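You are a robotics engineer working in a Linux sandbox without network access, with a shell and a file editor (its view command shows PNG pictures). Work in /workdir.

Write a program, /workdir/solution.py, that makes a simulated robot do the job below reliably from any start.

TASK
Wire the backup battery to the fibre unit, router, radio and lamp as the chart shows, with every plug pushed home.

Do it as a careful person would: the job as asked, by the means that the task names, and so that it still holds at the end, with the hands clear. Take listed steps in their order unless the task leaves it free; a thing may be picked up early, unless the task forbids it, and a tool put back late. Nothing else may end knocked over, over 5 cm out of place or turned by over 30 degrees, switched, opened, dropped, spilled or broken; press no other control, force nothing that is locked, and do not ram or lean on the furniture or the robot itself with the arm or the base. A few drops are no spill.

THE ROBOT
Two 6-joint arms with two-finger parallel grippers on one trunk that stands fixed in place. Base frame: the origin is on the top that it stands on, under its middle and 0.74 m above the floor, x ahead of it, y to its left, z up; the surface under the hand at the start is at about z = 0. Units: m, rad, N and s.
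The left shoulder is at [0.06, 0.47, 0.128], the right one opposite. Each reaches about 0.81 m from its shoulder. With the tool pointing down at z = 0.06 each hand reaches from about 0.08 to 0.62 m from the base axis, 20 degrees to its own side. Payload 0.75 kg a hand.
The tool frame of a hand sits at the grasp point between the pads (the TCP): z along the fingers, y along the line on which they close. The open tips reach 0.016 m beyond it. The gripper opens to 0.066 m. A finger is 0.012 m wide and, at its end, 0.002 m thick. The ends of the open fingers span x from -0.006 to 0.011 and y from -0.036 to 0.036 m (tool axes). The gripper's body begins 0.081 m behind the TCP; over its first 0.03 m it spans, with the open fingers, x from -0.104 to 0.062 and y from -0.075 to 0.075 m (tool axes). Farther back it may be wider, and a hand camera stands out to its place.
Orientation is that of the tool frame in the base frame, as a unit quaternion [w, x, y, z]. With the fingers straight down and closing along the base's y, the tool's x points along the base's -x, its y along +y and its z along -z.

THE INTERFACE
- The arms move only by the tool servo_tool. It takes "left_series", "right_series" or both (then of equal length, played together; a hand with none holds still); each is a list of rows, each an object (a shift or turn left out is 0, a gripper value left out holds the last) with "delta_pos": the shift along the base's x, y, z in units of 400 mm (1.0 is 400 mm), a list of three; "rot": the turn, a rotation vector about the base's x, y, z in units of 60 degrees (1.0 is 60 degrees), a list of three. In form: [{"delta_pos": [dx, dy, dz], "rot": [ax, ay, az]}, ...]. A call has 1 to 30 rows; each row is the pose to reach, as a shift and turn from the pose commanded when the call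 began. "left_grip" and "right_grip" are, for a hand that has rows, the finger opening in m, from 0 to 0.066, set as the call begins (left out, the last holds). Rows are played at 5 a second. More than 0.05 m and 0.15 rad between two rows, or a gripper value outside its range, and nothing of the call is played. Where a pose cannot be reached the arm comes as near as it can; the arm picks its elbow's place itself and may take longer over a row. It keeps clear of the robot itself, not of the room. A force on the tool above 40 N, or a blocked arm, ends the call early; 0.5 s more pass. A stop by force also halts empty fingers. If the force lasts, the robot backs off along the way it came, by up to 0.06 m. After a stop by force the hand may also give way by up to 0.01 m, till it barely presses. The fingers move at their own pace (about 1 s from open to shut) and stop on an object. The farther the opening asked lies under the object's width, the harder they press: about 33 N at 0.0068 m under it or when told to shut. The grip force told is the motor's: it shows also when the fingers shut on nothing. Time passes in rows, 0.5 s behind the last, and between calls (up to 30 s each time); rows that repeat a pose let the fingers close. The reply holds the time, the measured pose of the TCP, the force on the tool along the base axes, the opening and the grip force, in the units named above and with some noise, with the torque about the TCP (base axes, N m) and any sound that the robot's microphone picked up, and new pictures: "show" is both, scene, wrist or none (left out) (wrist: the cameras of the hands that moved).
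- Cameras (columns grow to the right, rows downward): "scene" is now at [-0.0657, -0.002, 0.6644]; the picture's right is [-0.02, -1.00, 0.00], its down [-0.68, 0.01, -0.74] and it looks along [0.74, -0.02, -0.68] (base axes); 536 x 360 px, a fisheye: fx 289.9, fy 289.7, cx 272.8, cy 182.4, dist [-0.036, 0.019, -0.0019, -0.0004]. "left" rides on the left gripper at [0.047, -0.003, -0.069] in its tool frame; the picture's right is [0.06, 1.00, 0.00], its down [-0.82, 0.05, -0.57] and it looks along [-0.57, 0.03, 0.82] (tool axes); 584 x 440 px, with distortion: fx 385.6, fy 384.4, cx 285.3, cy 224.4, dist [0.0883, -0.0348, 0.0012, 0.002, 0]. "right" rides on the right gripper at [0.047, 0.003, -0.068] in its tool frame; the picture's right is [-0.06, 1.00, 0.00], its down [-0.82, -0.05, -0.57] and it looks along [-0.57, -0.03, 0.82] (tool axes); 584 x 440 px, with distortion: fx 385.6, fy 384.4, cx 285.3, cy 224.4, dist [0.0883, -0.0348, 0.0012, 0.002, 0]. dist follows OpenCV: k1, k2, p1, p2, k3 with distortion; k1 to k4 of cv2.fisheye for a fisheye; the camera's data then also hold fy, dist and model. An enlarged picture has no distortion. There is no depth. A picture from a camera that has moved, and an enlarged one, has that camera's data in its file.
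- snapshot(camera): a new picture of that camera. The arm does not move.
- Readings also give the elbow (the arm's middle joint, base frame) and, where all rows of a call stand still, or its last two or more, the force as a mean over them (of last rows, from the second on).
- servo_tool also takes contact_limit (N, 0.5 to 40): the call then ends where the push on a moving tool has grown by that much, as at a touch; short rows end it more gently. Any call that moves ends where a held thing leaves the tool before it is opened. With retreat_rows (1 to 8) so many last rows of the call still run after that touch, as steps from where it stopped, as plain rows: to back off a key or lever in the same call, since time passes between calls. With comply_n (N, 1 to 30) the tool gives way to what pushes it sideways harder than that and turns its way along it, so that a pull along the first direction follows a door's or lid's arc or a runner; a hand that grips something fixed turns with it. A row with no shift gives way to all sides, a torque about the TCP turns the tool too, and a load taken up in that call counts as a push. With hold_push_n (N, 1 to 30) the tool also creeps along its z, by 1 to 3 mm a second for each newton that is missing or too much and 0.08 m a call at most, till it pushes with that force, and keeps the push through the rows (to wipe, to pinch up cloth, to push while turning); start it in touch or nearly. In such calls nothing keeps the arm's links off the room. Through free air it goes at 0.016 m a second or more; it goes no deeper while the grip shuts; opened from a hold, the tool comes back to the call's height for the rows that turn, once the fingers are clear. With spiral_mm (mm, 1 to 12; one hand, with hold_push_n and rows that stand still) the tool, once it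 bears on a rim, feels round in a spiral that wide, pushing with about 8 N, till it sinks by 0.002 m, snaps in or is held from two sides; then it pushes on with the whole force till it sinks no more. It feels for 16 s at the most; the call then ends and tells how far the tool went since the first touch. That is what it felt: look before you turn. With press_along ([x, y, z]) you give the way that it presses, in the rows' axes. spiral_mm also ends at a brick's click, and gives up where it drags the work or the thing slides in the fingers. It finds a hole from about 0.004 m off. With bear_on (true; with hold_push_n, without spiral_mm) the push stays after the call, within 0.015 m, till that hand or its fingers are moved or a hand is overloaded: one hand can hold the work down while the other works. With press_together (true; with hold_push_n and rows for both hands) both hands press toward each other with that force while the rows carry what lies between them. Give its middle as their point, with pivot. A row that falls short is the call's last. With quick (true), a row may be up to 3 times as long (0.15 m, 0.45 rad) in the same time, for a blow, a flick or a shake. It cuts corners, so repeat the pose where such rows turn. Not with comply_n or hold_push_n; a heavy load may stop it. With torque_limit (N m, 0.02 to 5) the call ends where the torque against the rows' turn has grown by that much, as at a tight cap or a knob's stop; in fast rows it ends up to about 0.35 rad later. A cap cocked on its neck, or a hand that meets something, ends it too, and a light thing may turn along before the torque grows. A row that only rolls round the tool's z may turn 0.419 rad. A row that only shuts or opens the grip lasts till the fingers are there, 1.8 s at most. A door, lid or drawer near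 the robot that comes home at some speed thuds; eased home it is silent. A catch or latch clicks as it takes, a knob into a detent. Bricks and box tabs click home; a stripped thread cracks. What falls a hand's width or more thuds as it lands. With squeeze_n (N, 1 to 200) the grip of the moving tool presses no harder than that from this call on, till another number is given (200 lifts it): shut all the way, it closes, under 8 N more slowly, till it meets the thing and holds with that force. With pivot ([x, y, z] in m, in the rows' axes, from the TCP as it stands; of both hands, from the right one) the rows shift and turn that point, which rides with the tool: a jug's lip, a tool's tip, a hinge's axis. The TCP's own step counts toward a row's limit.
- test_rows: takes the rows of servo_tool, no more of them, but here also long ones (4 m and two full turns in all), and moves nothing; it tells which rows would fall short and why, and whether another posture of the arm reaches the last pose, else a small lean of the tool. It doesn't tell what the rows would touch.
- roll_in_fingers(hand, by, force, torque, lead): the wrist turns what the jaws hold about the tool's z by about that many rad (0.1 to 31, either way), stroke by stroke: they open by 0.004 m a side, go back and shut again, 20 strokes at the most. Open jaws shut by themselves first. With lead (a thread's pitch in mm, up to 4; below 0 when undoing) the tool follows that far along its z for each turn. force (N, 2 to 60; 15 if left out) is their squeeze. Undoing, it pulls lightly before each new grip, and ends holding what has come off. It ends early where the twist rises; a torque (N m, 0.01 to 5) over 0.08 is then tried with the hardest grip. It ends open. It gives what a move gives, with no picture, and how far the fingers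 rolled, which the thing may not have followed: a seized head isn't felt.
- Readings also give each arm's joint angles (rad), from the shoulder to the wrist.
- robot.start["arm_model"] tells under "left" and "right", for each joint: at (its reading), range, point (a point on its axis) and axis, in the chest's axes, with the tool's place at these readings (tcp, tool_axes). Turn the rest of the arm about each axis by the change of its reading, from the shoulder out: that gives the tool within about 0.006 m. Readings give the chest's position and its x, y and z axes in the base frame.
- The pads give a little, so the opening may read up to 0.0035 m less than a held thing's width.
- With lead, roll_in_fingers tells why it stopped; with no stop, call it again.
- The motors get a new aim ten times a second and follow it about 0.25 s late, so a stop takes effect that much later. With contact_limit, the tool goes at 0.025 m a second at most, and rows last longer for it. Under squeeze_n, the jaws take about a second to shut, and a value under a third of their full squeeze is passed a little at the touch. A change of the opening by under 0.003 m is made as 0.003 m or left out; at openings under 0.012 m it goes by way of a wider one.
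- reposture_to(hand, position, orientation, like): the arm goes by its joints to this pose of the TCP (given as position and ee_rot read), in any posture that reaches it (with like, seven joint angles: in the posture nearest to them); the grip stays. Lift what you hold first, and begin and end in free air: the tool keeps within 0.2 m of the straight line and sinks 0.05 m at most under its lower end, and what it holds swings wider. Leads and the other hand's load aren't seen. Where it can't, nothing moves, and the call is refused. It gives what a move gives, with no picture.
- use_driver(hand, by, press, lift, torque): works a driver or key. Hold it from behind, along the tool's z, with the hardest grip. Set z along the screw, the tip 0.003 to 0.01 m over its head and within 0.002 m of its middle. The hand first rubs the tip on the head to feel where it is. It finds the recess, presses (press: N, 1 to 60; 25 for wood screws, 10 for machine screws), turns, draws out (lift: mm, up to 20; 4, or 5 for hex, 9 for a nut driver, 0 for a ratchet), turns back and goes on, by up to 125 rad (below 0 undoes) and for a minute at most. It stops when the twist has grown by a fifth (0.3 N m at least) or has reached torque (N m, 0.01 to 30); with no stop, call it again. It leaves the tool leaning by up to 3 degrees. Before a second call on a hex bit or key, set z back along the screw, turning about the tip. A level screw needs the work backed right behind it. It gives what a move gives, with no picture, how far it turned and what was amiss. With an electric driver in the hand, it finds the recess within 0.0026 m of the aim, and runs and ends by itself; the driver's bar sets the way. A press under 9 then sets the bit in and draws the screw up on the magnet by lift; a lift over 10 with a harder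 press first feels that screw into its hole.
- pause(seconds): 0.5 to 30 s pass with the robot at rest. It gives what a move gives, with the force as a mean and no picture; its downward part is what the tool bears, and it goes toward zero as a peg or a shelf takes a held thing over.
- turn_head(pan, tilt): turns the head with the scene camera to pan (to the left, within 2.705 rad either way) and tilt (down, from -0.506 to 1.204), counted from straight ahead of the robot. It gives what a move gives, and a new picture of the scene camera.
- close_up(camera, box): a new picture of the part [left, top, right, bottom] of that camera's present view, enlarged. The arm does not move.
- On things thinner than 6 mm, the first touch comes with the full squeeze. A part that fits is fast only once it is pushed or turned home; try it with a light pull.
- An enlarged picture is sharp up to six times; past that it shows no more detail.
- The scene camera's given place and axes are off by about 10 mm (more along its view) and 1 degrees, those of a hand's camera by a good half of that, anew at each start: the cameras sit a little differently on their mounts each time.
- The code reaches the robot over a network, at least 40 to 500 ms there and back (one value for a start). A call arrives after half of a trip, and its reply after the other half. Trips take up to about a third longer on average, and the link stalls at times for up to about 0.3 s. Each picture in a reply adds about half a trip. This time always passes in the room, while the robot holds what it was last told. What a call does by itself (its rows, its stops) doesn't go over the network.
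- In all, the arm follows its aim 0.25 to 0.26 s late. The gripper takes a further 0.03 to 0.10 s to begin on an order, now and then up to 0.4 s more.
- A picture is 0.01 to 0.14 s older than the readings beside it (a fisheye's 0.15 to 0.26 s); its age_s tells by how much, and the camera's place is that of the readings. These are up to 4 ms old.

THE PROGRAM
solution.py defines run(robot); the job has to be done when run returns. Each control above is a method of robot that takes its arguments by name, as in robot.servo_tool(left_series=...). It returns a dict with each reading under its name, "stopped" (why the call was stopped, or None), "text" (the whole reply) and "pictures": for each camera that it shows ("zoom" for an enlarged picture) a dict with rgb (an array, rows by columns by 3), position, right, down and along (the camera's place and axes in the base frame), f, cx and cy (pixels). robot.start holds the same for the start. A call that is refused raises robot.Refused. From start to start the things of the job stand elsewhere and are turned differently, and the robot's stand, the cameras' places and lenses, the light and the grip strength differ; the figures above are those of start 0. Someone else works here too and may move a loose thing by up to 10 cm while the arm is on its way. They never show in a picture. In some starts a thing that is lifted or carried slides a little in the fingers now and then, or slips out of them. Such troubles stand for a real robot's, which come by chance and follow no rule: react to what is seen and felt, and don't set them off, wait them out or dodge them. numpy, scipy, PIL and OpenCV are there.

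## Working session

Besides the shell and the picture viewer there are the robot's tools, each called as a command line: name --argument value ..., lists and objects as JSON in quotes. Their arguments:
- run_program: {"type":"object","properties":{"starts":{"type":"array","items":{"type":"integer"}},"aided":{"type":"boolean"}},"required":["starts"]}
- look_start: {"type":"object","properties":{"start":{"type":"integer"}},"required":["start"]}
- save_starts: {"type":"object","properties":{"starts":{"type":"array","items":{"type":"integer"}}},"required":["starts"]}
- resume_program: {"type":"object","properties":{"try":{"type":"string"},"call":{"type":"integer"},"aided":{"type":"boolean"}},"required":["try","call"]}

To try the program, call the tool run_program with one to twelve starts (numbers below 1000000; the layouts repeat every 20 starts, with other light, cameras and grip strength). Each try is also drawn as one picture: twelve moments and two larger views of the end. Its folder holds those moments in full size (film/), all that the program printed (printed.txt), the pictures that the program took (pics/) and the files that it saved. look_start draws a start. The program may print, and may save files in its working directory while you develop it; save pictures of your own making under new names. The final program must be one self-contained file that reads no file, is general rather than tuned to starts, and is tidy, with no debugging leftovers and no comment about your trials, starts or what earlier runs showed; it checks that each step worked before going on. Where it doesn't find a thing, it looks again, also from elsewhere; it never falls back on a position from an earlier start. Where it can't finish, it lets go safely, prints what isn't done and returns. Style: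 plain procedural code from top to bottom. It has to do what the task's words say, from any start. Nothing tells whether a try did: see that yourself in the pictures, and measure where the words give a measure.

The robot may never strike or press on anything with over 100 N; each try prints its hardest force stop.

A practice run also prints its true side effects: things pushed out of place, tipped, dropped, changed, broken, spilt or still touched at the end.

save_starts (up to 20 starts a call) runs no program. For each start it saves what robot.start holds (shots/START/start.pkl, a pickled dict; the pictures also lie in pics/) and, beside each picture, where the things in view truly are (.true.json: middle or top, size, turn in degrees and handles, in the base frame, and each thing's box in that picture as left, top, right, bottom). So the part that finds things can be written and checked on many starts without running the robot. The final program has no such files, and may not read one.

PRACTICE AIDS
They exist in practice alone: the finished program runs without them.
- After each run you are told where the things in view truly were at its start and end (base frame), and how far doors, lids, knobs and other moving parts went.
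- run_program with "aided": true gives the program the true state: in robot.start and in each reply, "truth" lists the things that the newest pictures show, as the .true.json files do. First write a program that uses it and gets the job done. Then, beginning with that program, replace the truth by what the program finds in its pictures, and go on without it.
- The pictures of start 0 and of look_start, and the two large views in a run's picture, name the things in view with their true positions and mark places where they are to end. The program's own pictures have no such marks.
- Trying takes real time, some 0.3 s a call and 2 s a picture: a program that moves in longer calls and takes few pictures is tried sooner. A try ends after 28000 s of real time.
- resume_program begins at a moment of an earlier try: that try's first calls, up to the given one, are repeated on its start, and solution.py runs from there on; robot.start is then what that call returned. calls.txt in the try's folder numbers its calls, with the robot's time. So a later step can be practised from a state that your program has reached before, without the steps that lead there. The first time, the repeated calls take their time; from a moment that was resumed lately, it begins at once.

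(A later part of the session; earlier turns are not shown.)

View /workdir/view/m.png

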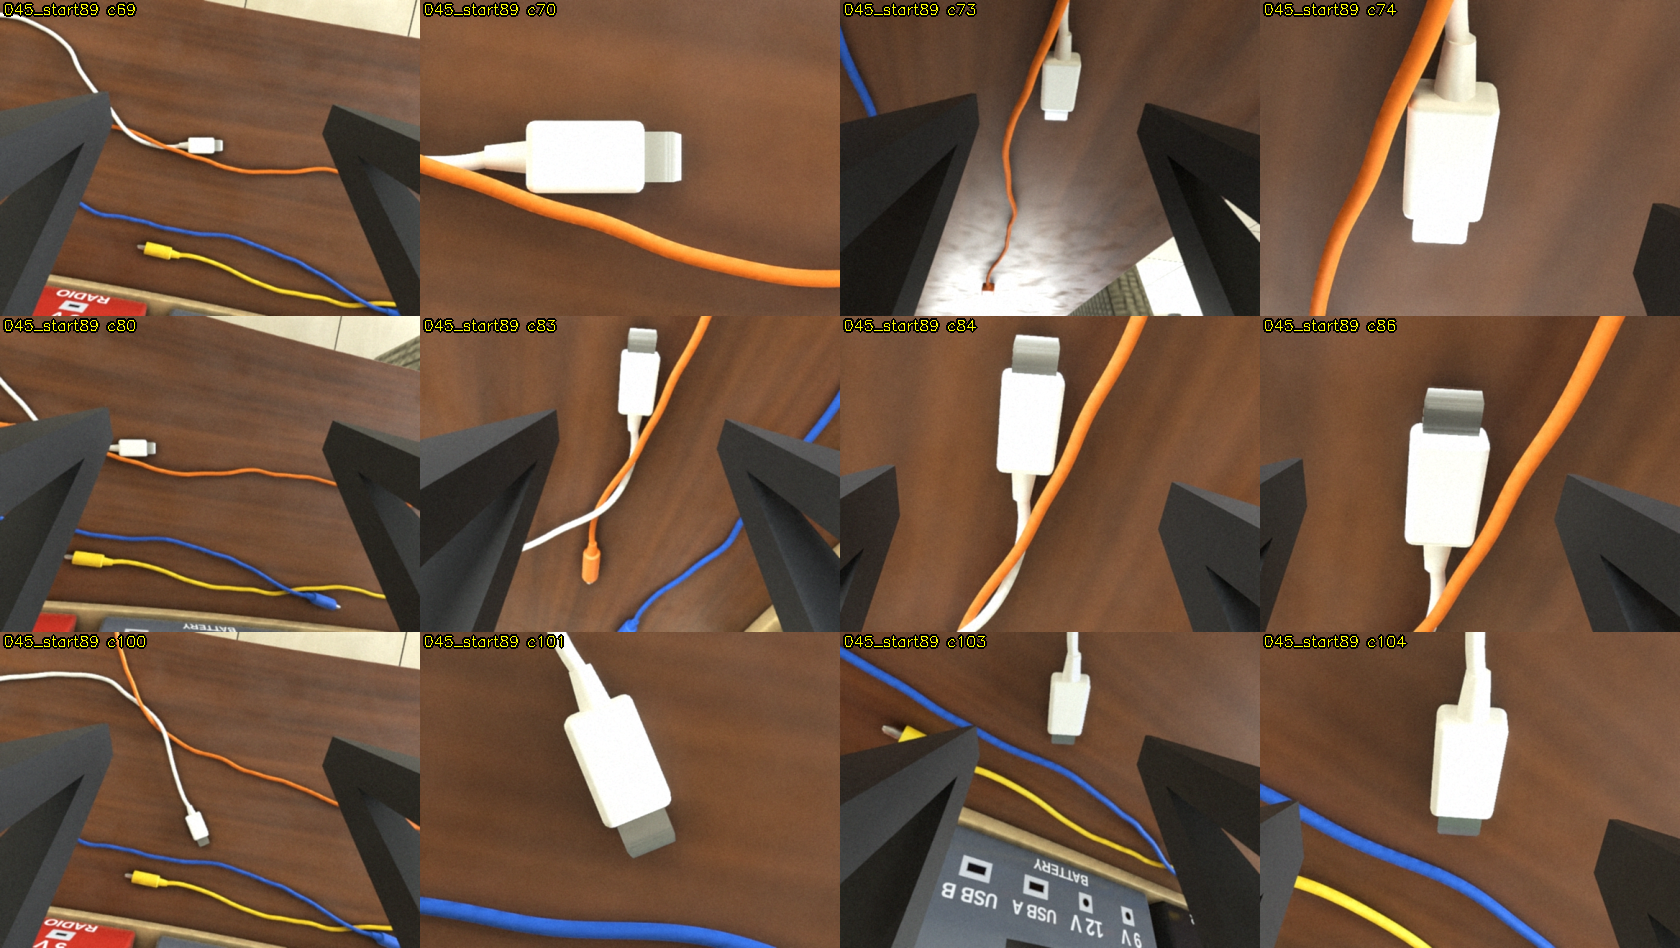

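```bash
cd /workdir && wc -l src/* && cat src/p0_head.py src/p1_arm.py
```

```text
   26 src/p0_head.py
  199 src/p1_arm.py
   74 src/p2_cam.py
  174 src/p3_fit.py
   63 src/p4_room.py
  185 src/p5_table.py
  131 src/p6_board.py
  316 src/p7_pick.py
  215 src/p8_push.py
  198 src/p9_main.py
 1581 total
"""Wire the backup battery to the four devices as the chart shows."""
from contextlib import suppress
from itertools import permutations, product
from types import SimpleNamespace

import cv2
import numpy as np
from scipy.spatial.transform import Rotation

HANDS = ('left', 'right')
SIDE = {'left': 1, 'right': -1}
X, Y, Z = np.eye(3)


class Setback(Exception):
    """A step did not work; the job takes a new look and tries again."""


class Lost(Setback):
    """A plug is nowhere to be seen; the job goes on with the others and comes back to it."""


def altered(thing, **changes):
    return SimpleNamespace(**{**vars(thing), **changes})


# ---------------------------------------------------------------- the arms

SHOULDER = np.array([0.06, 0.47, 0.128])
UPPER_ARM = np.array([0.05955, 0.0, 0.3])
FOREARM = 0.3
WRIST_TO_TCP = 0.1993
REACH = 0.599
ARM_RADIUS = 0.031
AERIAL_TIP = np.array([-0.046, 0.229, 0.23])
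JOINT_RANGE = np.array([[-3.054, -1.815, 0.035, -3.054, -1.832, -3.054],
                        [3.054, 1.221, 3.106, 3.054, 2.199, 3.054]])
TOOL_ON_WRIST = np.array([[0.0, 0, 1], [0, 1, 0], [-1, 0, 0]])
# A joint rests short of its aim by its sag, and by its friction on the side it came from (rad).
SAG = np.array([0.0, -0.019, -0.007, 0.001, 0.0, 0.0])
FRICTION = np.array([0.002, 0.015, 0.007, 0.003, 0.003, 0.002])
STIFFNESS = np.array([60.0, 135.0, 120.0, 58.0, 58.0, 10.0])


def turn(vector):
    return Rotation.from_rotvec(vector).as_matrix()


def turn_vector(matrix):
    return Rotation.from_matrix(matrix).as_rotvec()


def unit(vector):
    return vector / np.linalg.norm(vector)


def heading(degrees):
    return np.array([np.cos(np.radians(degrees)), np.sin(np.radians(degrees)), 0.0])


def wrap(degrees):
    return (degrees + 180) % 360 - 180


def hand_axes(yaw, pitch=0.0, roll=0.0):
    """Fingers down, camera side towards yaw, the wrist leant that way by pitch; roll is about the level x."""
    return Rotation.from_euler('ZXY', [yaw, roll, pitch], degrees=True).as_matrix() * [1, -1, -1]


def forward(hand, joints):
    """Place and axes of the tool, and its Jacobian."""
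    side = SIDE[hand]
    pivots = np.array([[0, 0, -side], Y, Y, [-side, 0, 0], Y, [-side, 0, 0]], float)
    links = [SHOULDER * [1, side, 1], 0 * X, UPPER_ARM, FOREARM * X, 0 * X, 0 * X]
    place, axes, points, lines = np.zeros(3), np.eye(3), [], []
    for pivot, link, angle in zip(pivots, links, joints - [0, 0, np.pi / 2, 0, 0, 0]):
        place = place + axes @ link
        points.append(place)
        lines.append(axes @ pivot)
        axes = axes @ turn(pivot * angle)
    place = place + axes[:, 0] * WRIST_TO_TCP
    return place, axes @ TOOL_ON_WRIST, np.vstack([np.cross(lines, place - points).T, np.transpose(lines)])


def wrist_offset(hand, place, axes):
    return place - axes[:, 2] * WRIST_TO_TCP - SHOULDER * [1, SIDE[hand], 1]


def inverse(hand, place, axes):
    side = SIDE[hand]
    wrist = wrist_offset(hand, place, axes)
    upper, bend = np.linalg.norm(UPPER_ARM), np.arctan2(UPPER_ARM[0], UPPER_ARM[2])
    span = min(np.linalg.norm(wrist), upper + FOREARM - 1e-4)
    bearing = np.arctan2(wrist[1], wrist[0])
    rise = np.arctan2(wrist[2], np.hypot(wrist[0], wrist[1]))
    shoulder = np.pi / 2 - rise - bend - np.arccos((upper ** 2 + span ** 2 - FOREARM ** 2) / (2 * upper * span))
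    elbow = np.pi + bend - np.arccos((upper ** 2 + FOREARM ** 2 - span ** 2) / (2 * upper * FOREARM))
    rest = turn(Y * (np.pi / 2 - shoulder - elbow)) @ turn(-Z * bearing) @ axes @ TOOL_ON_WRIST.T
    return np.array([-side * bearing, shoulder, elbow, -side * np.arctan2(rest[1, 0], -rest[2, 0]),
                     np.arccos(np.clip(rest[0, 0], -1, 1)), -side * np.arctan2(rest[0, 1], rest[0, 2])])


def reachable(hand, place, axes, slack=0.0, joint_slack=0.04):
    if np.linalg.norm(wrist_offset(hand, place, axes)) > REACH - slack:
        return False
    joints = inverse(hand, place, axes)
    return bool(np.all(joints > JOINT_RANGE[0] + joint_slack) and np.all(joints < JOINT_RANGE[1] - joint_slack))


def arm_points(job, hand, place, axes):
    """Points along both sides of the arm, in the board's frame, with the known error of the readings taken out."""
    axes = job.tilt[hand].T @ axes
    joints = inverse(hand, place, axes)
    shoulder, wrist = SHOULDER * [1, SIDE[hand], 1], place - axes[:, 2] * WRIST_TO_TCP
    elbow = shoulder + turn(-Z * SIDE[hand] * joints[0]) @ turn(Y * joints[1]) @ UPPER_ARM
    middle = np.r_[np.linspace(shoulder, elbow, 10), np.linspace(elbow, wrist, 30), np.linspace(wrist, place, 6)[1:3]]
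    aside = np.outer(np.r_[np.full(10, 0.028), np.linspace(0.028, 0.006, 32)], unit(np.cross(Z, wrist - shoulder)))
    return (np.r_[middle + aside, middle, middle - aside] - job.board.place) @ job.board.axes


def lean_to_reach(job, hand, place, axes):
    """The axes, leant towards the shoulder as far as it takes to reach the place, with the forearm over the aerial."""
    for _ in range(120):
        wrist = wrist_offset(hand, place, axes)
        over_aerial = np.linalg.norm(arm_points(job, hand, place, axes) - AERIAL_TIP, axis=1).min()
        if np.linalg.norm(wrist) <= REACH and over_aerial > ARM_RADIUS + 0.0005:
            break
        axes = turn(0.005 * unit(np.cross(axes[:, 2], wrist))) @ axes
    return axes


def joints_now(job, hand):
    """The joint readings, which are coarse, refined by the reading of the tool's place."""
    joints = np.delete(job.reading[hand + '_joint angles'], 2)
    place, _, jacobian = forward(hand, joints)
    return joints + np.linalg.pinv(jacobian[:3]) @ (job.reading[hand + '_position'] - place)


def tool_pose(job, hand):
    return forward(hand, joints_now(job, hand))[:2]


def opening(job, hand):
    return job.reading[hand + '_opening']


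def take_command(job, hand, place, axes):
    """Go to a pose by the joints, after which the commanded pose is known exactly."""
    x, y, z, w = Rotation.from_matrix(axes).as_quat()
    joints = inverse(hand, place, axes)
    job.reading = job.robot.reposture_to(hand=hand, position=place.tolist(), orientation=[w, x, y, z],
                                         like=np.insert(joints, 2, 0.0).tolist())
    job.aim[hand] = joints


def renew_command(job, hand):
    """A stop leaves the commanded pose a little unsure; in free air it is made known again."""
    place, axes, _ = forward(hand, job.aim[hand])
    take_command(job, hand, place, lean_to_reach(job, hand, place, axes))


def play(job, hand, aims, grip=None):
    """Command these joint angles one after the other, in rows short enough for the servo."""
    path = [job.aim[hand]]
    for aim in np.clip(aims, JOINT_RANGE[0] + 0.005, JOINT_RANGE[1] - 0.005):
        (place, axes, _), (last_place, last_axes, _) = forward(hand, aim), forward(hand, path[-1])
        length = max(np.linalg.norm(place - last_place) / 0.04, np.linalg.norm(turn_vector(axes @ last_axes.T)) / 0.13,
                     np.abs(aim - path[-1]).max() / 0.25)
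        path += list(np.linspace(path[-1], aim, int(length) + 2)[1:])
    for first in range(1, len(path), 22):
        start, start_axes, _ = forward(hand, job.aim[hand])
        rows = []
        for aim in path[first:first + 22]:
            place, axes, _ = forward(hand, aim)
            rows.append({'delta_pos': ((place - start) / 0.4).tolist(),
                         'rot': (turn_vector(axes @ start_axes.T) / (np.pi / 3)).tolist()})
        order = {hand + '_series': rows}
        if grip is not None and first == 1:
            order[hand + '_grip'] = float(grip)
        job.reading = job.robot.servo_tool(**order)
        job.aim[hand] = aim
        trace_servo(job, hand)
        if job.reading['stopped']:
            job.aim[hand] = joints_now(job, hand) + SAG
            raise Setback('the %s arm stopped: %s' % (hand, job.reading['stopped']))
        if np.abs(joints_now(job, hand) - aim).max() > 0.4:
            job.aim[hand] = joints_now(job, hand)
            raise Setback('the %s arm does not follow' % hand)


def joint_path(job, hand, poses, pace):
    """Joint angles along straight lines from where the tool is through the poses."""
    path = [joints_now(job, hand)]
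    for place, axes in poses:
        begin, end = path[-1], inverse(hand, place, lean_to_reach(job, hand, place, axes))
        start = forward(hand, begin)[0]
        count = int(max(np.linalg.norm(place - start) / pace, np.abs(end - begin)[3:].max() / 0.12)) + 1
        for share in np.arange(1, count + 1) / count:
            blend = begin + share * (end - begin)
            between = start + share * (place - start)
            joints = inverse(hand, between, lean_to_reach(job, hand, between, forward(hand, blend)[1]))
            path.append(joints if np.abs(joints - blend).max() < 1.0 else blend)


def move(job, hand, *poses, pace=0.03, grip=None):
    """Take the tool through the poses, making up for sag and friction; gives how far each joint fell short."""
    path, aims = joint_path(job, hand, poses, pace), []
    for joints, step in zip(path[1:], np.diff(path, axis=0)):
        job.way[hand] = np.where(np.abs(step) > 0.001, np.sign(step), job.way[hand])
        aims.append(joints + SAG + FRICTION * job.way[hand] + job.trim[hand])
    play(job, hand, aims + aims[-1:] * 2, grip)
    return path[-1] - joints_now(job, hand)


def nudge(job, hand, place, axes, pace=0.012, gain=0.6):
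    """A short move in free air, from whose shortfall the next one learns."""
    short = move(job, hand, (place, axes), pace=pace)
    job.trim[hand] = np.clip(job.trim[hand] + gain * short, -0.03, 0.03)


def set_grip(job, hand, width):
    play(job, hand, [job.aim[hand]] * 5, width)
```

```bash
cd /workdir && cat src/p9_main.py
```

```text
# ---------------------------------------------------------------- reading the chart

# The chart's colours, as parts of its paper's white. Each row has a port, a lead's stripe and a device's label.
STRIPES = {'yellow': (0.97, 0.83, 0.2), 'blue': (0.22, 0.38, 0.8), 'white': (1.02, 1.02, 1.05), 'orange': (1.0, 0.52, 0.2)}
LABELS = {'fibre unit': (1.02, 1.02, 1.05), 'router': (0.18, 0.18, 0.2), 'radio': (0.85, 0.24, 0.22), 'lamp': (0.22, 0.55, 0.38)}
PORT_COLUMN = (0.47, 0.5, 0.55)


def best_order(rows):
    """For each cell, the best sum that gives each row one name of its own, and the number of that order."""
    sums = np.array([sum(rows[name][row] for row, name in enumerate(order)) for order in permutations(rows)])
    return sums.max(0), sums.argmax(0)


def match_chart(job, view):
    """Lay four rows over the chart, at all places and slants; gives the best match and its rows."""
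    best = (0.0, None)
    for slant in np.linspace(-0.12, 0.12, 7):
        across, height = np.meshgrid(np.arange(-0.2, 0.22, 0.004), np.arange(0.44, 0.08, -0.001))
        height = height + slant * across
        points = np.stack([-0.19 - 0.36 * (height - 0.26), across, height], -1)
        rgb = sample(view.smooth, project(view, placed(points, job.board.place, job.board.axes)))
        rgb = rgb / np.percentile(rgb[110:250, 35:70], 70, axis=(0, 1))

        def rows(colour, size, aside, pitch):
            likeness = cv2.blur(np.exp(-((rgb - colour) ** 2).sum(-1) / 0.08), size)
            return [np.roll(likeness, (-row * pitch, -aside), (0, 1))[30:170, 25:80] for row in range(4)]

        for pitch in range(39, 49):
            leads, lead_order = best_order({name: rows(colour, (20, 3), 0, pitch) for name, colour in STRIPES.items()})
            devices, device_order = best_order({name: rows(colour, (6, 24), 25, pitch) for name, colour in LABELS.items()})
            total = (leads + devices + sum(rows(PORT_COLUMN, (5, 40), -24, pitch))) / 12
            cell = np.unravel_index(total.argmax(), total.shape)
            if total[cell] > best[0]:
                best = (total[cell], list(zip(PORTS, list(permutations(STRIPES))[lead_order[cell]],
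                                              list(permutations(LABELS))[device_order[cell]])))
    return best


def read_chart(job):
    """Gives the chart's rows: port, colour of the lead and device."""
    middle = placed([-0.19, 0.01, 0.26], job.board.place, job.board.axes)
    for hand, across in (('left', 0.30), ('right', 0.30), ('left', 0.24), ('right', 0.24)):
        travel(job, hand, *aim_camera(job, hand, np.array([0.49, across * SIDE[hand], 0.25]), middle, 40 * SIDE[hand]),
               grip=0.066, heights=(0.2,))
        score, rows = match_chart(job, snapshot(job, hand))
        trace('chart', score, rows)
        if score > 0.55:
            return rows
    raise Setback('the chart cannot be read')


# ---------------------------------------------------------------- the job

# How far to the side each device's plug is laid at first.
DRAWS = {'radio': 0.42, 'lamp': 0.5, 'router': 0.42, 'fibre unit': 0.5}


def recover(job):
    """After a setback, lay down or leave what the hand holds, and draw the hand back."""
    hand = job.busy
    for _ in range(3) if hand else ():
        try:
            place, axes = tool_pose(job, hand)
            if job.holding == 'loose' and opening(job, hand) > 0.002:
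                clear = place + X * max(0.0, job.board.place[0] + 0.1 - place[0])
                move(job, hand, (clear, axes), (np.r_[clear[:2], min(place[2], 0.022)], axes), pace=0.008)
            elif job.holding == 'plugged':
                move(job, hand, (place, axes))
            return let_go(job, hand, max(0.032, opening(job, hand)))
        except (Setback, job.robot.Refused):
            job.holding = None
            if tool_pose(job, hand)[0][2] > 0.06:
                with suppress(job.robot.Refused):
                    renew_command(job, hand)


def attempt(job, step, *arguments, tries):
    """Try a step till it says that it is done; gives whether it is."""
    job.glimpsed, job.setbacks = None, 0
    for _ in range(tries):
        try:
            if step(job, *arguments):
                return True
        except (Setback, job.robot.Refused) as setback:
            print('Setback:', setback)
            trace('SETBACK', setback)
            job.setbacks += 1
            recover(job)
            if isinstance(setback, Lost):
                break
    return False


def lay_ready(job, plug, socket):
    """Lay a plug down before its socket, so that the hand that is to push it in can take it."""
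    side = SIDE[socket.stances[0].hand]
    shoulder, wanted = SHOULDER * [1, side, 0], socket.place + 0.11 * X
    if side * plug.place[1] < 0:
        # It lies on the other hand's side, and changes hands in the middle.
        wanted[1] = side * min(side * wanted[1], 0.08)
    spots = free_spots(job, plug, wanted)
    # The lead may draw the plug off its spot, and turn it back; so each time it is turned farther.
    good = [cell for cell in spots if all(pushing_grip(job, lying(plug.kind, cell + 0.03 * unit(cell - shoulder), turned), socket, 0.012)
                                          for turned in (180, 180 + 22 * side))]
    nearer = sorted(spots[::3], key=lambda cell: np.linalg.norm(cell - shoulder))
    turn_by = wrap(180 + 35 * side - bearing_of(plug.axes)) + 25 * side * (socket.lays % 3)
    socket.lays += 1
    shift_plug(job, plug, socket, good + nearer, turn_by)
    socket.tried = False


def draw_aside(job, device):
    """Draw a lead by its device end to that side of the table, which brings its other end clear of the far side's leads."""
    side, port = np.sign(device.across), job.sockets[device.mate]
    far = [0.2, 0.6 * side, 0.125] if SIDE[port.stances[0].hand] == side else [0.2, 0.54 * side, 0.085]
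    plug = find_plug(job, device)
    device.lies = plug.place[1]
    if side * plug.place[1] < 0:
        lay_ready(job, plug, device)
        return False
    spots = free_spots(job, plug, placed([0.09, DRAWS[device.name] * side, 0], job.board.place, job.board.axes))
    port.lies = job.board.place[1] + 0.1 * side
    return shift_plug(job, plug, device, spots, wrap(180 + 10 * side - bearing_of(plug.axes)),
                      placed(far, job.board.place, job.board.axes))


def connect(job, socket):
    """Take the next step towards a plug that is home in this socket; gives whether it is seen to be."""
    trace('== connect', socket.name, job.reading['time_s'])
    trace_state(job)
    if socket.filled:
        seen = inspect(job, socket)
        # A plug that two hard pushes have moved no farther stands at its stop.
        if seen and seen.gap < HOME_GAP * (1 + min(socket.pushes, 2) / 2):
            return True
        job.changes += 1
        if seen:
            push_from_behind(job, seen)
            socket.pushes += 1
            return False
        socket.filled, socket.pushes = False, 0
    job.changes += 1
    try:
        plug = find_plug(job, socket)
    except Lost:
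        # It may sit in its socket after all; the next round looks there again.
        socket.filled = socket.hand is not None
        raise
    # Where the last try went wrong from the place where the plug lay, it is first laid elsewhere.
    level = lying(plug.kind, plug.place, bearing_of(plug.axes))
    grip = None if socket.tried or on_edge(plug) else pushing_grip(job, level, socket, 0.008)
    socket.lies = plug.place[1]
    if grip:
        socket.tried = True
        held = held_now(job, grip.hand, pick_up(job, plug, grip, [PUSH_GRIP], firmly=True))
        socket.lies = socket.place[1]
        insert(job, grip, held, socket)
    else:
        lay_ready(job, plug, socket)
    return False


def survey(job):
    """Learn the cameras, find the sockets and give each its lead from the chart."""
    calibrate_cameras(job)
    find_board(job)
    find_sockets(job)
    for port, colour, device in read_chart(job):
        for socket, mate in ((job.sockets[port], device), (job.sockets[device], port)):
            vars(socket).update(colour=colour, mate=mate, hand=None, tried=False, pushes=0, lays=0, slants=[1, -1])
            socket.lies = job.board.place[1] + (0.3 * np.sign(socket.across) if mate == port else 0.0)
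            socket.stances = stances(job, socket, PUSH_GRIP, LEANS if socket.kind == 'round' else [0])
            trace(socket.name, colour, [(grip.hand, grip.pitch, grip.lean) for grip in socket.stances])
    return True


def run(robot):
    job = new_job(robot)
    for hand in HANDS:
        take_command(job, hand, *park_pose(hand))
    undone = list(SOCKETS)
    if attempt(job, survey, tries=2):
        trace_state(job)
        for device in [job.sockets[name] for name in DRAWS]:
            attempt(job, draw_aside, device, tries=5)
            attempt(job, connect, job.sockets[device.mate], tries=10)
            attempt(job, connect, device, tries=10)
        order = sorted(job.sockets.values(), key=lambda socket: socket.across)
        # Handling one lead can loosen another, so the last round is one in which nothing had to be touched.
        for _ in range(4):
            job.changes = 0
            undone = [socket.name for socket in order if not attempt(job, connect, socket, tries=10)]
            if not job.changes:
                break
    for hand in HANDS:
        attempt(job, park, hand, tries=1)
    print('Not done: the plugs of ' + ', '.join(undone) if undone else 'All eight plugs are home.')
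```

```bash
cd /workdir && cat src/p7_pick.py
```

```text
# ---------------------------------------------------------------- picking plugs up and laying them down
# A grip is a hand with a facing (180 when the plug points away from the camera, else 0), a pitch and a roll.

PAD_MIDDLE = 0.004
PUSH_GRIP = -0.005
COLLAR_GRIP = -BODY / 2 - 0.008
LEANS = (0, 10, -10, 20, -20)
PITCHES = range(-40, 31, 10)
LOOK_HEIGHTS = (0.06, 0.025)
CARRY_HEIGHTS = (0.085, 0.12, 0.16, 0.2)
# Above this opening, the fingers hold a flat plug rolled, by two opposite edges.
ACROSS_CORNERS = 0.0174


def bearing_of(axes):
    return np.degrees(np.arctan2(axes[1, 0], axes[0, 0]))


def lying(kind, place, bearing):
    return SimpleNamespace(kind=kind, place=np.r_[place[:2], KINDS[kind].body[1] / 2], axes=turn(Z * np.radians(bearing)))


def on_edge(plug):
    return plug.kind != 'round' and abs(plug.axes[2, 1]) > 0.8


def grip_pose(plug, grip, shift=PUSH_GRIP):
    """The tool pose that holds a plug this far ahead of its middle, the fingertips just off the table."""
    pitch = np.radians(grip.pitch)
    slope = np.clip(np.arcsin(plug.axes[2, 0]), -0.35, 0.35)
    axes = turn(Z * np.radians(bearing_of(plug.axes))) @ turn(-Y * slope) @ hand_axes(grip.facing, grip.pitch, grip.roll)
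    depth = 0.016 - (KINDS[plug.kind].body[1] / 2 - 0.0004 - 0.005 * abs(np.sin(pitch))) / np.cos(pitch)
    return plug.place + plug.axes[:, 0] * shift - axes @ [PAD_MIDDLE, 0, depth], axes


def can_take(job, plug, grip, slack):
    place, axes = grip_pose(plug, grip)
    return feasible(job, grip.hand, place, axes, slack) and reachable(grip.hand, place - axes[:, 2] * 0.045, axes, slack - 0.005)


def turns_short_way(hand, first, second):
    """Whether the wrist gets from one pose to the other without winding the lead round the long way."""
    midway = forward(hand, (inverse(hand, *first) + inverse(hand, *second)) / 2)[1]
    return midway[:2, 1] @ unit(first[1][:2, 1] + second[1][:2, 1] + 1e-9) > 0.5


def upright_grip(job, plug, hand, facing, slack, pitches, rolls, best_pitch=3):
    """The least leaning grip with this hand and facing that reaches the plug, or None."""
    for pitch, roll in sorted(product(pitches, rolls), key=lambda lean: np.hypot(lean[0] - best_pitch, 1.6 * lean[1])):
        grip = SimpleNamespace(hand=hand, facing=facing, pitch=pitch, roll=roll)
        if can_take(job, plug, grip, slack):
            return grip
    return None


def push_pose(job, socket, grip, gap, shift=PUSH_GRIP):
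    """The tool pose that holds a plug with this grip, its tip at a gap from the socket."""
    place, axes = plug_before(altered(socket, axes=job.board.axes @ INWARDS), gap)
    place, axes = grip_pose(altered(socket, place=place, axes=axes), altered(grip, roll=grip.lean), shift)
    return place, job.tilt[grip.hand] @ axes


def joint_ways(jacobian, way):
    """Which way each joint turns when the tool moves along a way."""
    return np.sign(np.linalg.solve(jacobian, np.r_[way, 0, 0, 0]))


def stances(job, socket, shift, leans, hands=HANDS):
    """The hands, pitches and sideways leans for a push into a socket; first those where least friction shows as force."""
    grips = [SimpleNamespace(hand=hand, facing=180, pitch=pitch, roll=0, lean=lean)
             for hand in hands for pitch in (10, 12, 14, 18, 22, 26, 30, 34) for lean in leans]
    for slack in (0.004, 0.0, -0.004, -0.008):
        found = [grip for grip in grips if all(feasible(job, grip.hand, *push_pose(job, socket, grip, gap, shift), slack)
                                               for gap in (-KINDS[socket.kind].length, 0.005))]
        if found:
            break
    for grip in found:
        jacobian = forward(grip.hand, inverse(grip.hand, *push_pose(job, socket, grip, 0.0, shift)))[2]
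        friction = np.linalg.solve(jacobian.T, FRICTION * STIFFNESS * joint_ways(jacobian, -X))[:3]
        grip.cost = np.linalg.norm(1.5 * friction - 15 * X) + 0.4 * abs(grip.pitch - 18) + 0.2 * abs(grip.lean)
    return sorted(found, key=lambda grip: grip.cost)[:10]


def pushing_grip(job, plug, socket, slack):
    """A grip that takes the plug where it lies and can push it into the socket, or None."""
    for roll in LEANS if plug.kind == 'round' else (0, 8, -8):
        for stance in socket.stances:
            grip = altered(stance, roll=roll)
            if can_take(job, plug, grip, slack) and turns_short_way(grip.hand, grip_pose(plug, grip),
                                                                    push_pose(job, socket, grip, 0)):
                return grip
    return None


def free_spots(job, plug, wanted):
    """Places on the table for a plug, first those near the wanted one and clear of the other leads."""
    _, table = look_down(job, wanted[1])
    others = (table.colours >= 0) & (table.colours != COLOURS.index(plug.colour))
    room = cv2.distanceTransform((~others).astype(np.uint8), cv2.DIST_L2, 3) / 1000
    spots = []
    for cell, free in zip(table.cells[::15, ::15].reshape(-1, 3), room[::15, ::15].ravel()):
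        ahead, across, _ = (cell - job.board.place) @ job.board.axes
        if 0.07 < ahead < 0.23 and abs(across) < 0.52:
            spots.append((np.linalg.norm(cell[:2] - wanted[:2]) + 8 * max(0.0, 0.035 - free), cell))
    return [cell for _, cell in sorted(spots, key=lambda spot: spot[0])]


def loose_grips(job, plug, holds, slack, rolls):
    """The least leaning grip for each hand and facing, the best first; after setbacks the other facing gets its turn."""
    grips = filter(None, [upright_grip(job, plug, hand, facing, slack, PITCHES, rolls) for hand, facing in holds])
    wanted = 180 * (job.setbacks // 2 % 2)
    return sorted(grips, key=lambda grip: np.hypot(grip.pitch, 1.6 * grip.roll) + 6 * (grip.facing != wanted))


def plan_lay(job, plug, grips, spots, turn_by, rolls):
    """The first spot where one of the grips can lay the plug down, so turned; gives that grip, the plug and the grip there."""
    for cell, grip in product(spots, grips):
        laid = lying(plug.kind, cell, bearing_of(plug.axes) + turn_by)
        pitches = [pitch for pitch in PITCHES if abs(pitch - grip.pitch) <= 20]
        put = upright_grip(job, laid, grip.hand, grip.facing, 0.0, pitches, rolls, grip.pitch)
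        if put and turns_short_way(grip.hand, grip_pose(plug, grip), grip_pose(laid, put)):
            # Taken with the pitch that it is laid down with, the plug comes down level.
            alike = altered(grip, pitch=put.pitch)
            return alike if can_take(job, plug, alike, 0.012) else grip, laid, put
    return None


def plan_shift(job, plug, holds, spots, turn_by):
    """Choose a grip, one of the spots and the grip to lay the plug down there, turned as far as the wrist allows."""
    for slack, share in ((0.012, 1.0), (0.012, 0.6), (0.0, 1.0), (0.012, 0.3), (0.0, 0.5), (0.0, 0.0)):
        # The fingers roll a flat plug with them, and too far rolled it ends on its edge.
        rolls = range(-30, 31, 10) if plug.kind == 'round' else LEANS[:3] if slack else LEANS
        plan = plan_lay(job, plug, loose_grips(job, plug, holds, slack, rolls), spots, share * turn_by, rolls)
        if plan:
            return plan
    raise Setback('the %s plug lies out of reach' % plug.colour)


def cluttered(table, plug, shift, within):
    """How much of the other leads lies this near to the plug's left and right sides, where the fingers would come down."""
    along, across, _ = np.moveaxis((table.cells - plug.place) @ turn(Z * np.radians(bearing_of(plug.axes))), -1, 0)
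    beside = np.abs(across) - KINDS[plug.kind].body[0] / 2
    other = (table.colours >= 0) & (table.colours != COLOURS.index(plug.colour))
    near = other & (np.abs(along - shift) < 0.007) & (beside > 0.0005) & (beside < within)
    return np.array([np.sum(near & (across > 0)), np.sum(near & (across < 0))])


def rolled_like(axes, model):
    across = unit(np.cross(np.cross(axes[:, 0], model[:, 1]), axes[:, 0]))
    return np.c_[axes[:, 0], across, np.cross(axes[:, 0], across)]


def in_tool(view, plug):
    """A plug's pose, and its tip, in the frame of the tool that carries the camera."""
    place, axes = (plug.place - view.tool[0]) @ view.tool[1], view.tool[1].T @ plug.axes
    tip = place + axes[:, 0] * (BODY / 2 + KINDS[plug.kind].length)
    return altered(plug, place=place, axes=axes, tip=tip)


def held_now(job, hand, plug):
    """Look at the plug between the fingers; gives its pose in the tool's frame."""
    view = close_up(job, hand, placed(plug.place + box(*[(-0.017, 0.017)] * 2, [0.0]), *tool_pose(job, hand)))
    half = KINDS[plug.kind].body[0] / 2
    pads = [placed(box((-0.004, 0.010), (side * (half - 0.002), side * (half + 0.003)), (0.0105, 0.011)), *view.tool)
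            for side in (1, -1)]
    place, axes = placed(plug.place, *view.tool), view.tool[1] @ plug.axes
    spread = [0.003, 0.002, 0.003, 0.2 if plug.kind == 'round' else 0.03, 0.15, 0.05]
    fit = max((fit_plug(view, plug.colour, plug.kind, place, axes @ turn(X * roll), spread, pads, (8, 6, 4, 3))
               for roll in ((0.0, 0.2) if plug.kind == 'round' else (0.0,))), key=lambda candidate: candidate.share)
    for pitch in (0.0, 0.2, -0.2) if fit.share < 0.8 else ():
        tilted = axes @ turn(Y * pitch)
        _, slid = slide_shape(view, [(plug_body(plug.kind), MIX[plug.colour])], place, tilted, 0.007, 40, (-0.002, 0.002), pads)
        fit = max(fit, fit_plug(view, plug.colour, plug.kind, slid, tilted, spread, pads, (16, 12, 8, 5, 3)),
                  key=lambda candidate: candidate.share)
    if plug.kind == 'round':
        fit.axes = rolled_like(fit.axes, axes)
    elif fit.share < 0.9 and opening(job, hand) > ACROSS_CORNERS:
        spread[3] = 0.15
        fit = max([fit] + [fit_plug(view, plug.colour, plug.kind, place, axes @ turn(X * roll), spread, pads)
                           for roll in (0.3, -0.3, 0.6, -0.6)], key=lambda candidate: candidate.share)
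    fit = in_tool(view, fit)
    trace('held', fit.share, fit.place * 1000, fit.tip * 1000, np.degrees(turn_vector(fit.axes @ np.diag([-1, 1, -1.]))), opening(job, hand))
    if fit.share < 0.55 or abs(fit.place[1]) > 0.003:
        raise Setback('the %s plug is not between the fingers' % plug.colour)
    return fit


def rolled_to_meet(job, plug, grip):
    """The grip, rolled as far as the arm can to meet the sides of a flat plug that does not lie level."""
    roll = np.degrees(np.arctan(plug.axes[2, 1] / plug.axes[2, 2])) * np.cos(np.radians(grip.facing))
    if plug.kind == 'round' or plug.share < 0.9 or abs(roll - grip.roll) < 12:
        return grip
    grips = [altered(grip, roll=roll) for roll in np.linspace(np.clip(roll, -30, 30), grip.roll, 5)]
    return next((grip for grip in grips if can_take(job, plug, grip, 0.0)), grip)


def pick_up(job, plug, grip, shifts, firmly=False):
    """Take a plug off the table, where its sides are free; gives the pose it should have in the tool's frame."""
    hand, width = grip.hand, KINDS[plug.kind].body[0]
    place, axes = grip_pose(plug, grip)
    travel(job, hand, place + axes @ [0.0 if grip.facing else 0.012, 0, -LOOK_HEIGHTS[0]], axes, grip=0.05)
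    table = table_map(job, hand, snapshot(job, hand), plug.place, (0.06, 0.06), job.level[hand] if grip.facing else 0.0)
    guesses = [altered(guess, axes=plug.axes) for guess in plug_guesses(table, plug.colour)
               if abs(guess.axes[:, 0] @ plug.axes[:, 0]) > 0.8]
    seen = next(filter(None, (recognise_plug(job, hand, guess, plug.colour, [plug.kind]) for guess in guesses[:1] + [plug])), None)
    if not seen:
        raise Setback('the %s plug is no longer where it was' % plug.colour)
    if firmly:
        grip = rolled_to_meet(job, seen, grip)
    shifts = [shift for shift in np.roll(shifts, job.setbacks) if feasible(job, hand, *grip_pose(seen, grip, shift), -0.004)]
    shift = min(shifts, key=lambda shift: cluttered(table, seen, shift, 0.009).sum() // 6, default=0.0)
    crowded = cluttered(table, seen, shift, 0.003).sum() >= 6
    trace('pick', plug.colour, plug.kind, vars(grip), seen.place, bearing_of(seen.axes), shift, cluttered(table, seen, shift, 0.009), cluttered(table, seen, shift, 0.003))
    if not shifts or seen.axes[:, 0] @ plug.axes[:, 0] < 0.5 or (firmly and (crowded or on_edge(seen))):
        job.glimpsed = seen
        raise Setback('the %s plug cannot be taken this way' % plug.colour)
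    # Where another lead is near, the finger comes down close to the plug and wedges the two apart.
    left, right = np.where(cluttered(table, seen, shift, 0.009) < 8, 0.0055, 0.0012)
    aside = heading(bearing_of(seen.axes) + 90) * (left - right) / 2
    place, axes = grip_pose(seen, grip, shift)
    nudge(job, hand, place + aside - axes[:, 2] * LOOK_HEIGHTS[1], axes)
    nearer = recognise_plug(job, hand, seen, plug.colour, [plug.kind])
    if nearer and nearer.axes[:, 0] @ seen.axes[:, 0] > 0.5:
        seen = nearer
    place, axes = grip_pose(seen, grip, shift)
    set_grip(job, hand, width + left + right)
    nudge(job, hand, place + aside - axes[:, 2] * 0.014, axes)
    move(job, hand, (place + aside + Z * (0.002 if crowded else -0.001 if firmly else 0.0), axes), pace=0.004)
    trace(' down', (tool_pose(job, hand)[0] - place) @ axes * 1000, place[2])
    if firmly and (place - tool_pose(job, hand)[0]) @ axes[:, 2] > 0.005:
        raise Setback('the fingers do not get down beside the %s plug' % plug.colour)
    job.holding = 'loose'
    set_grip(job, hand, 0.0)
    least = KINDS[plug.kind].body[0 if firmly else 1] - 0.004
    if least < opening(job, hand) < width + (0.0025 if firmly else 0.004):
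        lifted = place + Z * 0.035 + X * max(0.0, job.board.place[0] + 0.06 - place[0]), axes
        move(job, hand, (place + Z * 0.015, axes), lifted, pace=0.008)
        if opening(job, hand) > least:
            seen.place, seen.axes = (seen.place - place) @ axes * [1, 0, 1], hand_axes(grip.facing, grip.pitch).T
            return seen
    raise Setback('the fingers missed the %s plug' % plug.colour)


def let_go(job, hand, width=0.032):
    """Open the fingers and draw them straight back."""
    set_grip(job, hand, width)
    job.holding = None
    place, axes = tool_pose(job, hand)
    move(job, hand, (place - axes[:, 2] * 0.03, axes), pace=0.008)
    renew_command(job, hand)


def plan_tip_over(job, plug, grips, spots, slant):
    """A grip, and the poses that lay down a flat plug that stands on its edge, rolled this way; or None."""
    bearing = bearing_of(plug.axes)
    bearings = sorted(bearing + np.arange(-90, 91, 30), key=lambda turned: abs(wrap(turned - 180)))
    for farthest, turned, cell, grip in product((120, 90, 60), bearings, spots[::4], grips):
        # It is rolled past level in the air for its lead to follow, and then let go at a slant.
        steps = [(0, 0.12), (farthest / 2, 0.13), (farthest, 0.14), (70, 0.08), (50, 0.03), (50, 0.009)]
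        laid, side, poses = lying(plug.kind, cell, turned), -slant if grip.facing else slant, []
        for roll, height in steps[::-1]:
            place, axes = grip_pose(laid, altered(grip, pitch=0, roll=roll * side), 0.0)
            if not feasible(job, grip.hand, place + Z * height, axes):
                break
            poses.insert(0, (place + Z * height, axes))
        if len(poses) == len(steps) and turns_short_way(grip.hand, grip_pose(plug, grip), poses[0]):
            return grip, poses
    return None


def tip_over(job, plug, socket, grip, spots):
    """Lay down flat a plug that is held by its broad sides; gives whether there was room for it."""
    for slant in socket.slants:
        plan = plan_tip_over(job, plug, [grip], spots, slant)
        if plan:
            # The twist in the lead may let it fall to one side only, so next time the other side comes first.
            hand, poses, socket.slants = grip.hand, plan[1], [-slant]
            trace('tip over', poses[-1][0], slant, np.degrees(np.arccos(-poses[2][1][2, 2])))
            travel(job, hand, *poses[0], heights=CARRY_HEIGHTS, pace=0.02)
            move(job, hand, *poses[1:-1], pace=0.015)
            move(job, hand, poses[-1], pace=0.006)
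            let_go(job, hand, opening(job, hand) + 0.016)
            socket.lies = poses[-1][0][1]
            return True
    socket.slants = [socket.slants[0], -socket.slants[0]]
    return False


def shift_plug(job, plug, socket, spots, turn_by, by_way_of=None):
    """Lay a socket's plug down at one of the spots, turned; gives False if it had to be tipped over instead."""
    holds = list(product(HANDS, (0, 180)))
    tipping = on_edge(plug) and plan_tip_over(job, plug, loose_grips(job, plug, holds, 0.0, LEANS), spots, socket.slants[0])
    grip, laid, put = plan_shift(job, plug, [(tipping[0].hand, tipping[0].facing)] if tipping else holds, spots, turn_by)
    trace('shift', plug.place, bearing_of(plug.axes), 'to', laid.place, bearing_of(laid.axes), vars(put))
    pick_up(job, plug, grip, (0.0, PUSH_GRIP, 0.004, -0.009, 0.008))
    hand, (place, axes) = grip.hand, grip_pose(laid, put, 0.0)
    if plug.kind != 'round' and opening(job, hand) < 0.013 and tip_over(job, plug, socket, grip, spots):
        return False
    if by_way_of is not None:
        # A plug that is turned high over the table twists its lead, so it comes down first.
        travel(job, hand, by_way_of, tool_pose(job, hand)[1], heights=CARRY_HEIGHTS, pace=0.02)
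        move(job, hand, (np.r_[by_way_of[:2], 0.07], tool_pose(job, hand)[1]), pace=0.02)
    # The plug comes in tip first, so that its lead trails straight behind it and does not swing it round.
    behind = [place - laid.axes[:, 0] * run + Z * (0.02 + 0.2 * run) for run in (0.15, 0.12, 0.09, 0.06, 0.03, 0.0)]
    behind = next((point for point in behind if feasible(job, hand, point, lean_to_reach(job, hand, point, axes), -0.001)
                   and np.linalg.norm(wrist_offset(hand, point, axes)) < REACH + 0.06), behind[-1])
    trace(' trail', behind, place)
    if by_way_of is None:
        travel(job, hand, behind, axes, heights=CARRY_HEIGHTS, pace=0.02)
    move(job, hand, (behind, axes), (place + Z * 0.015, axes), pace=0.015)
    move(job, hand, (place + Z * 0.002, axes), pace=0.006)
    let_go(job, hand, opening(job, hand) + 0.016)
    socket.lies = laid.place[1]
    return True
```

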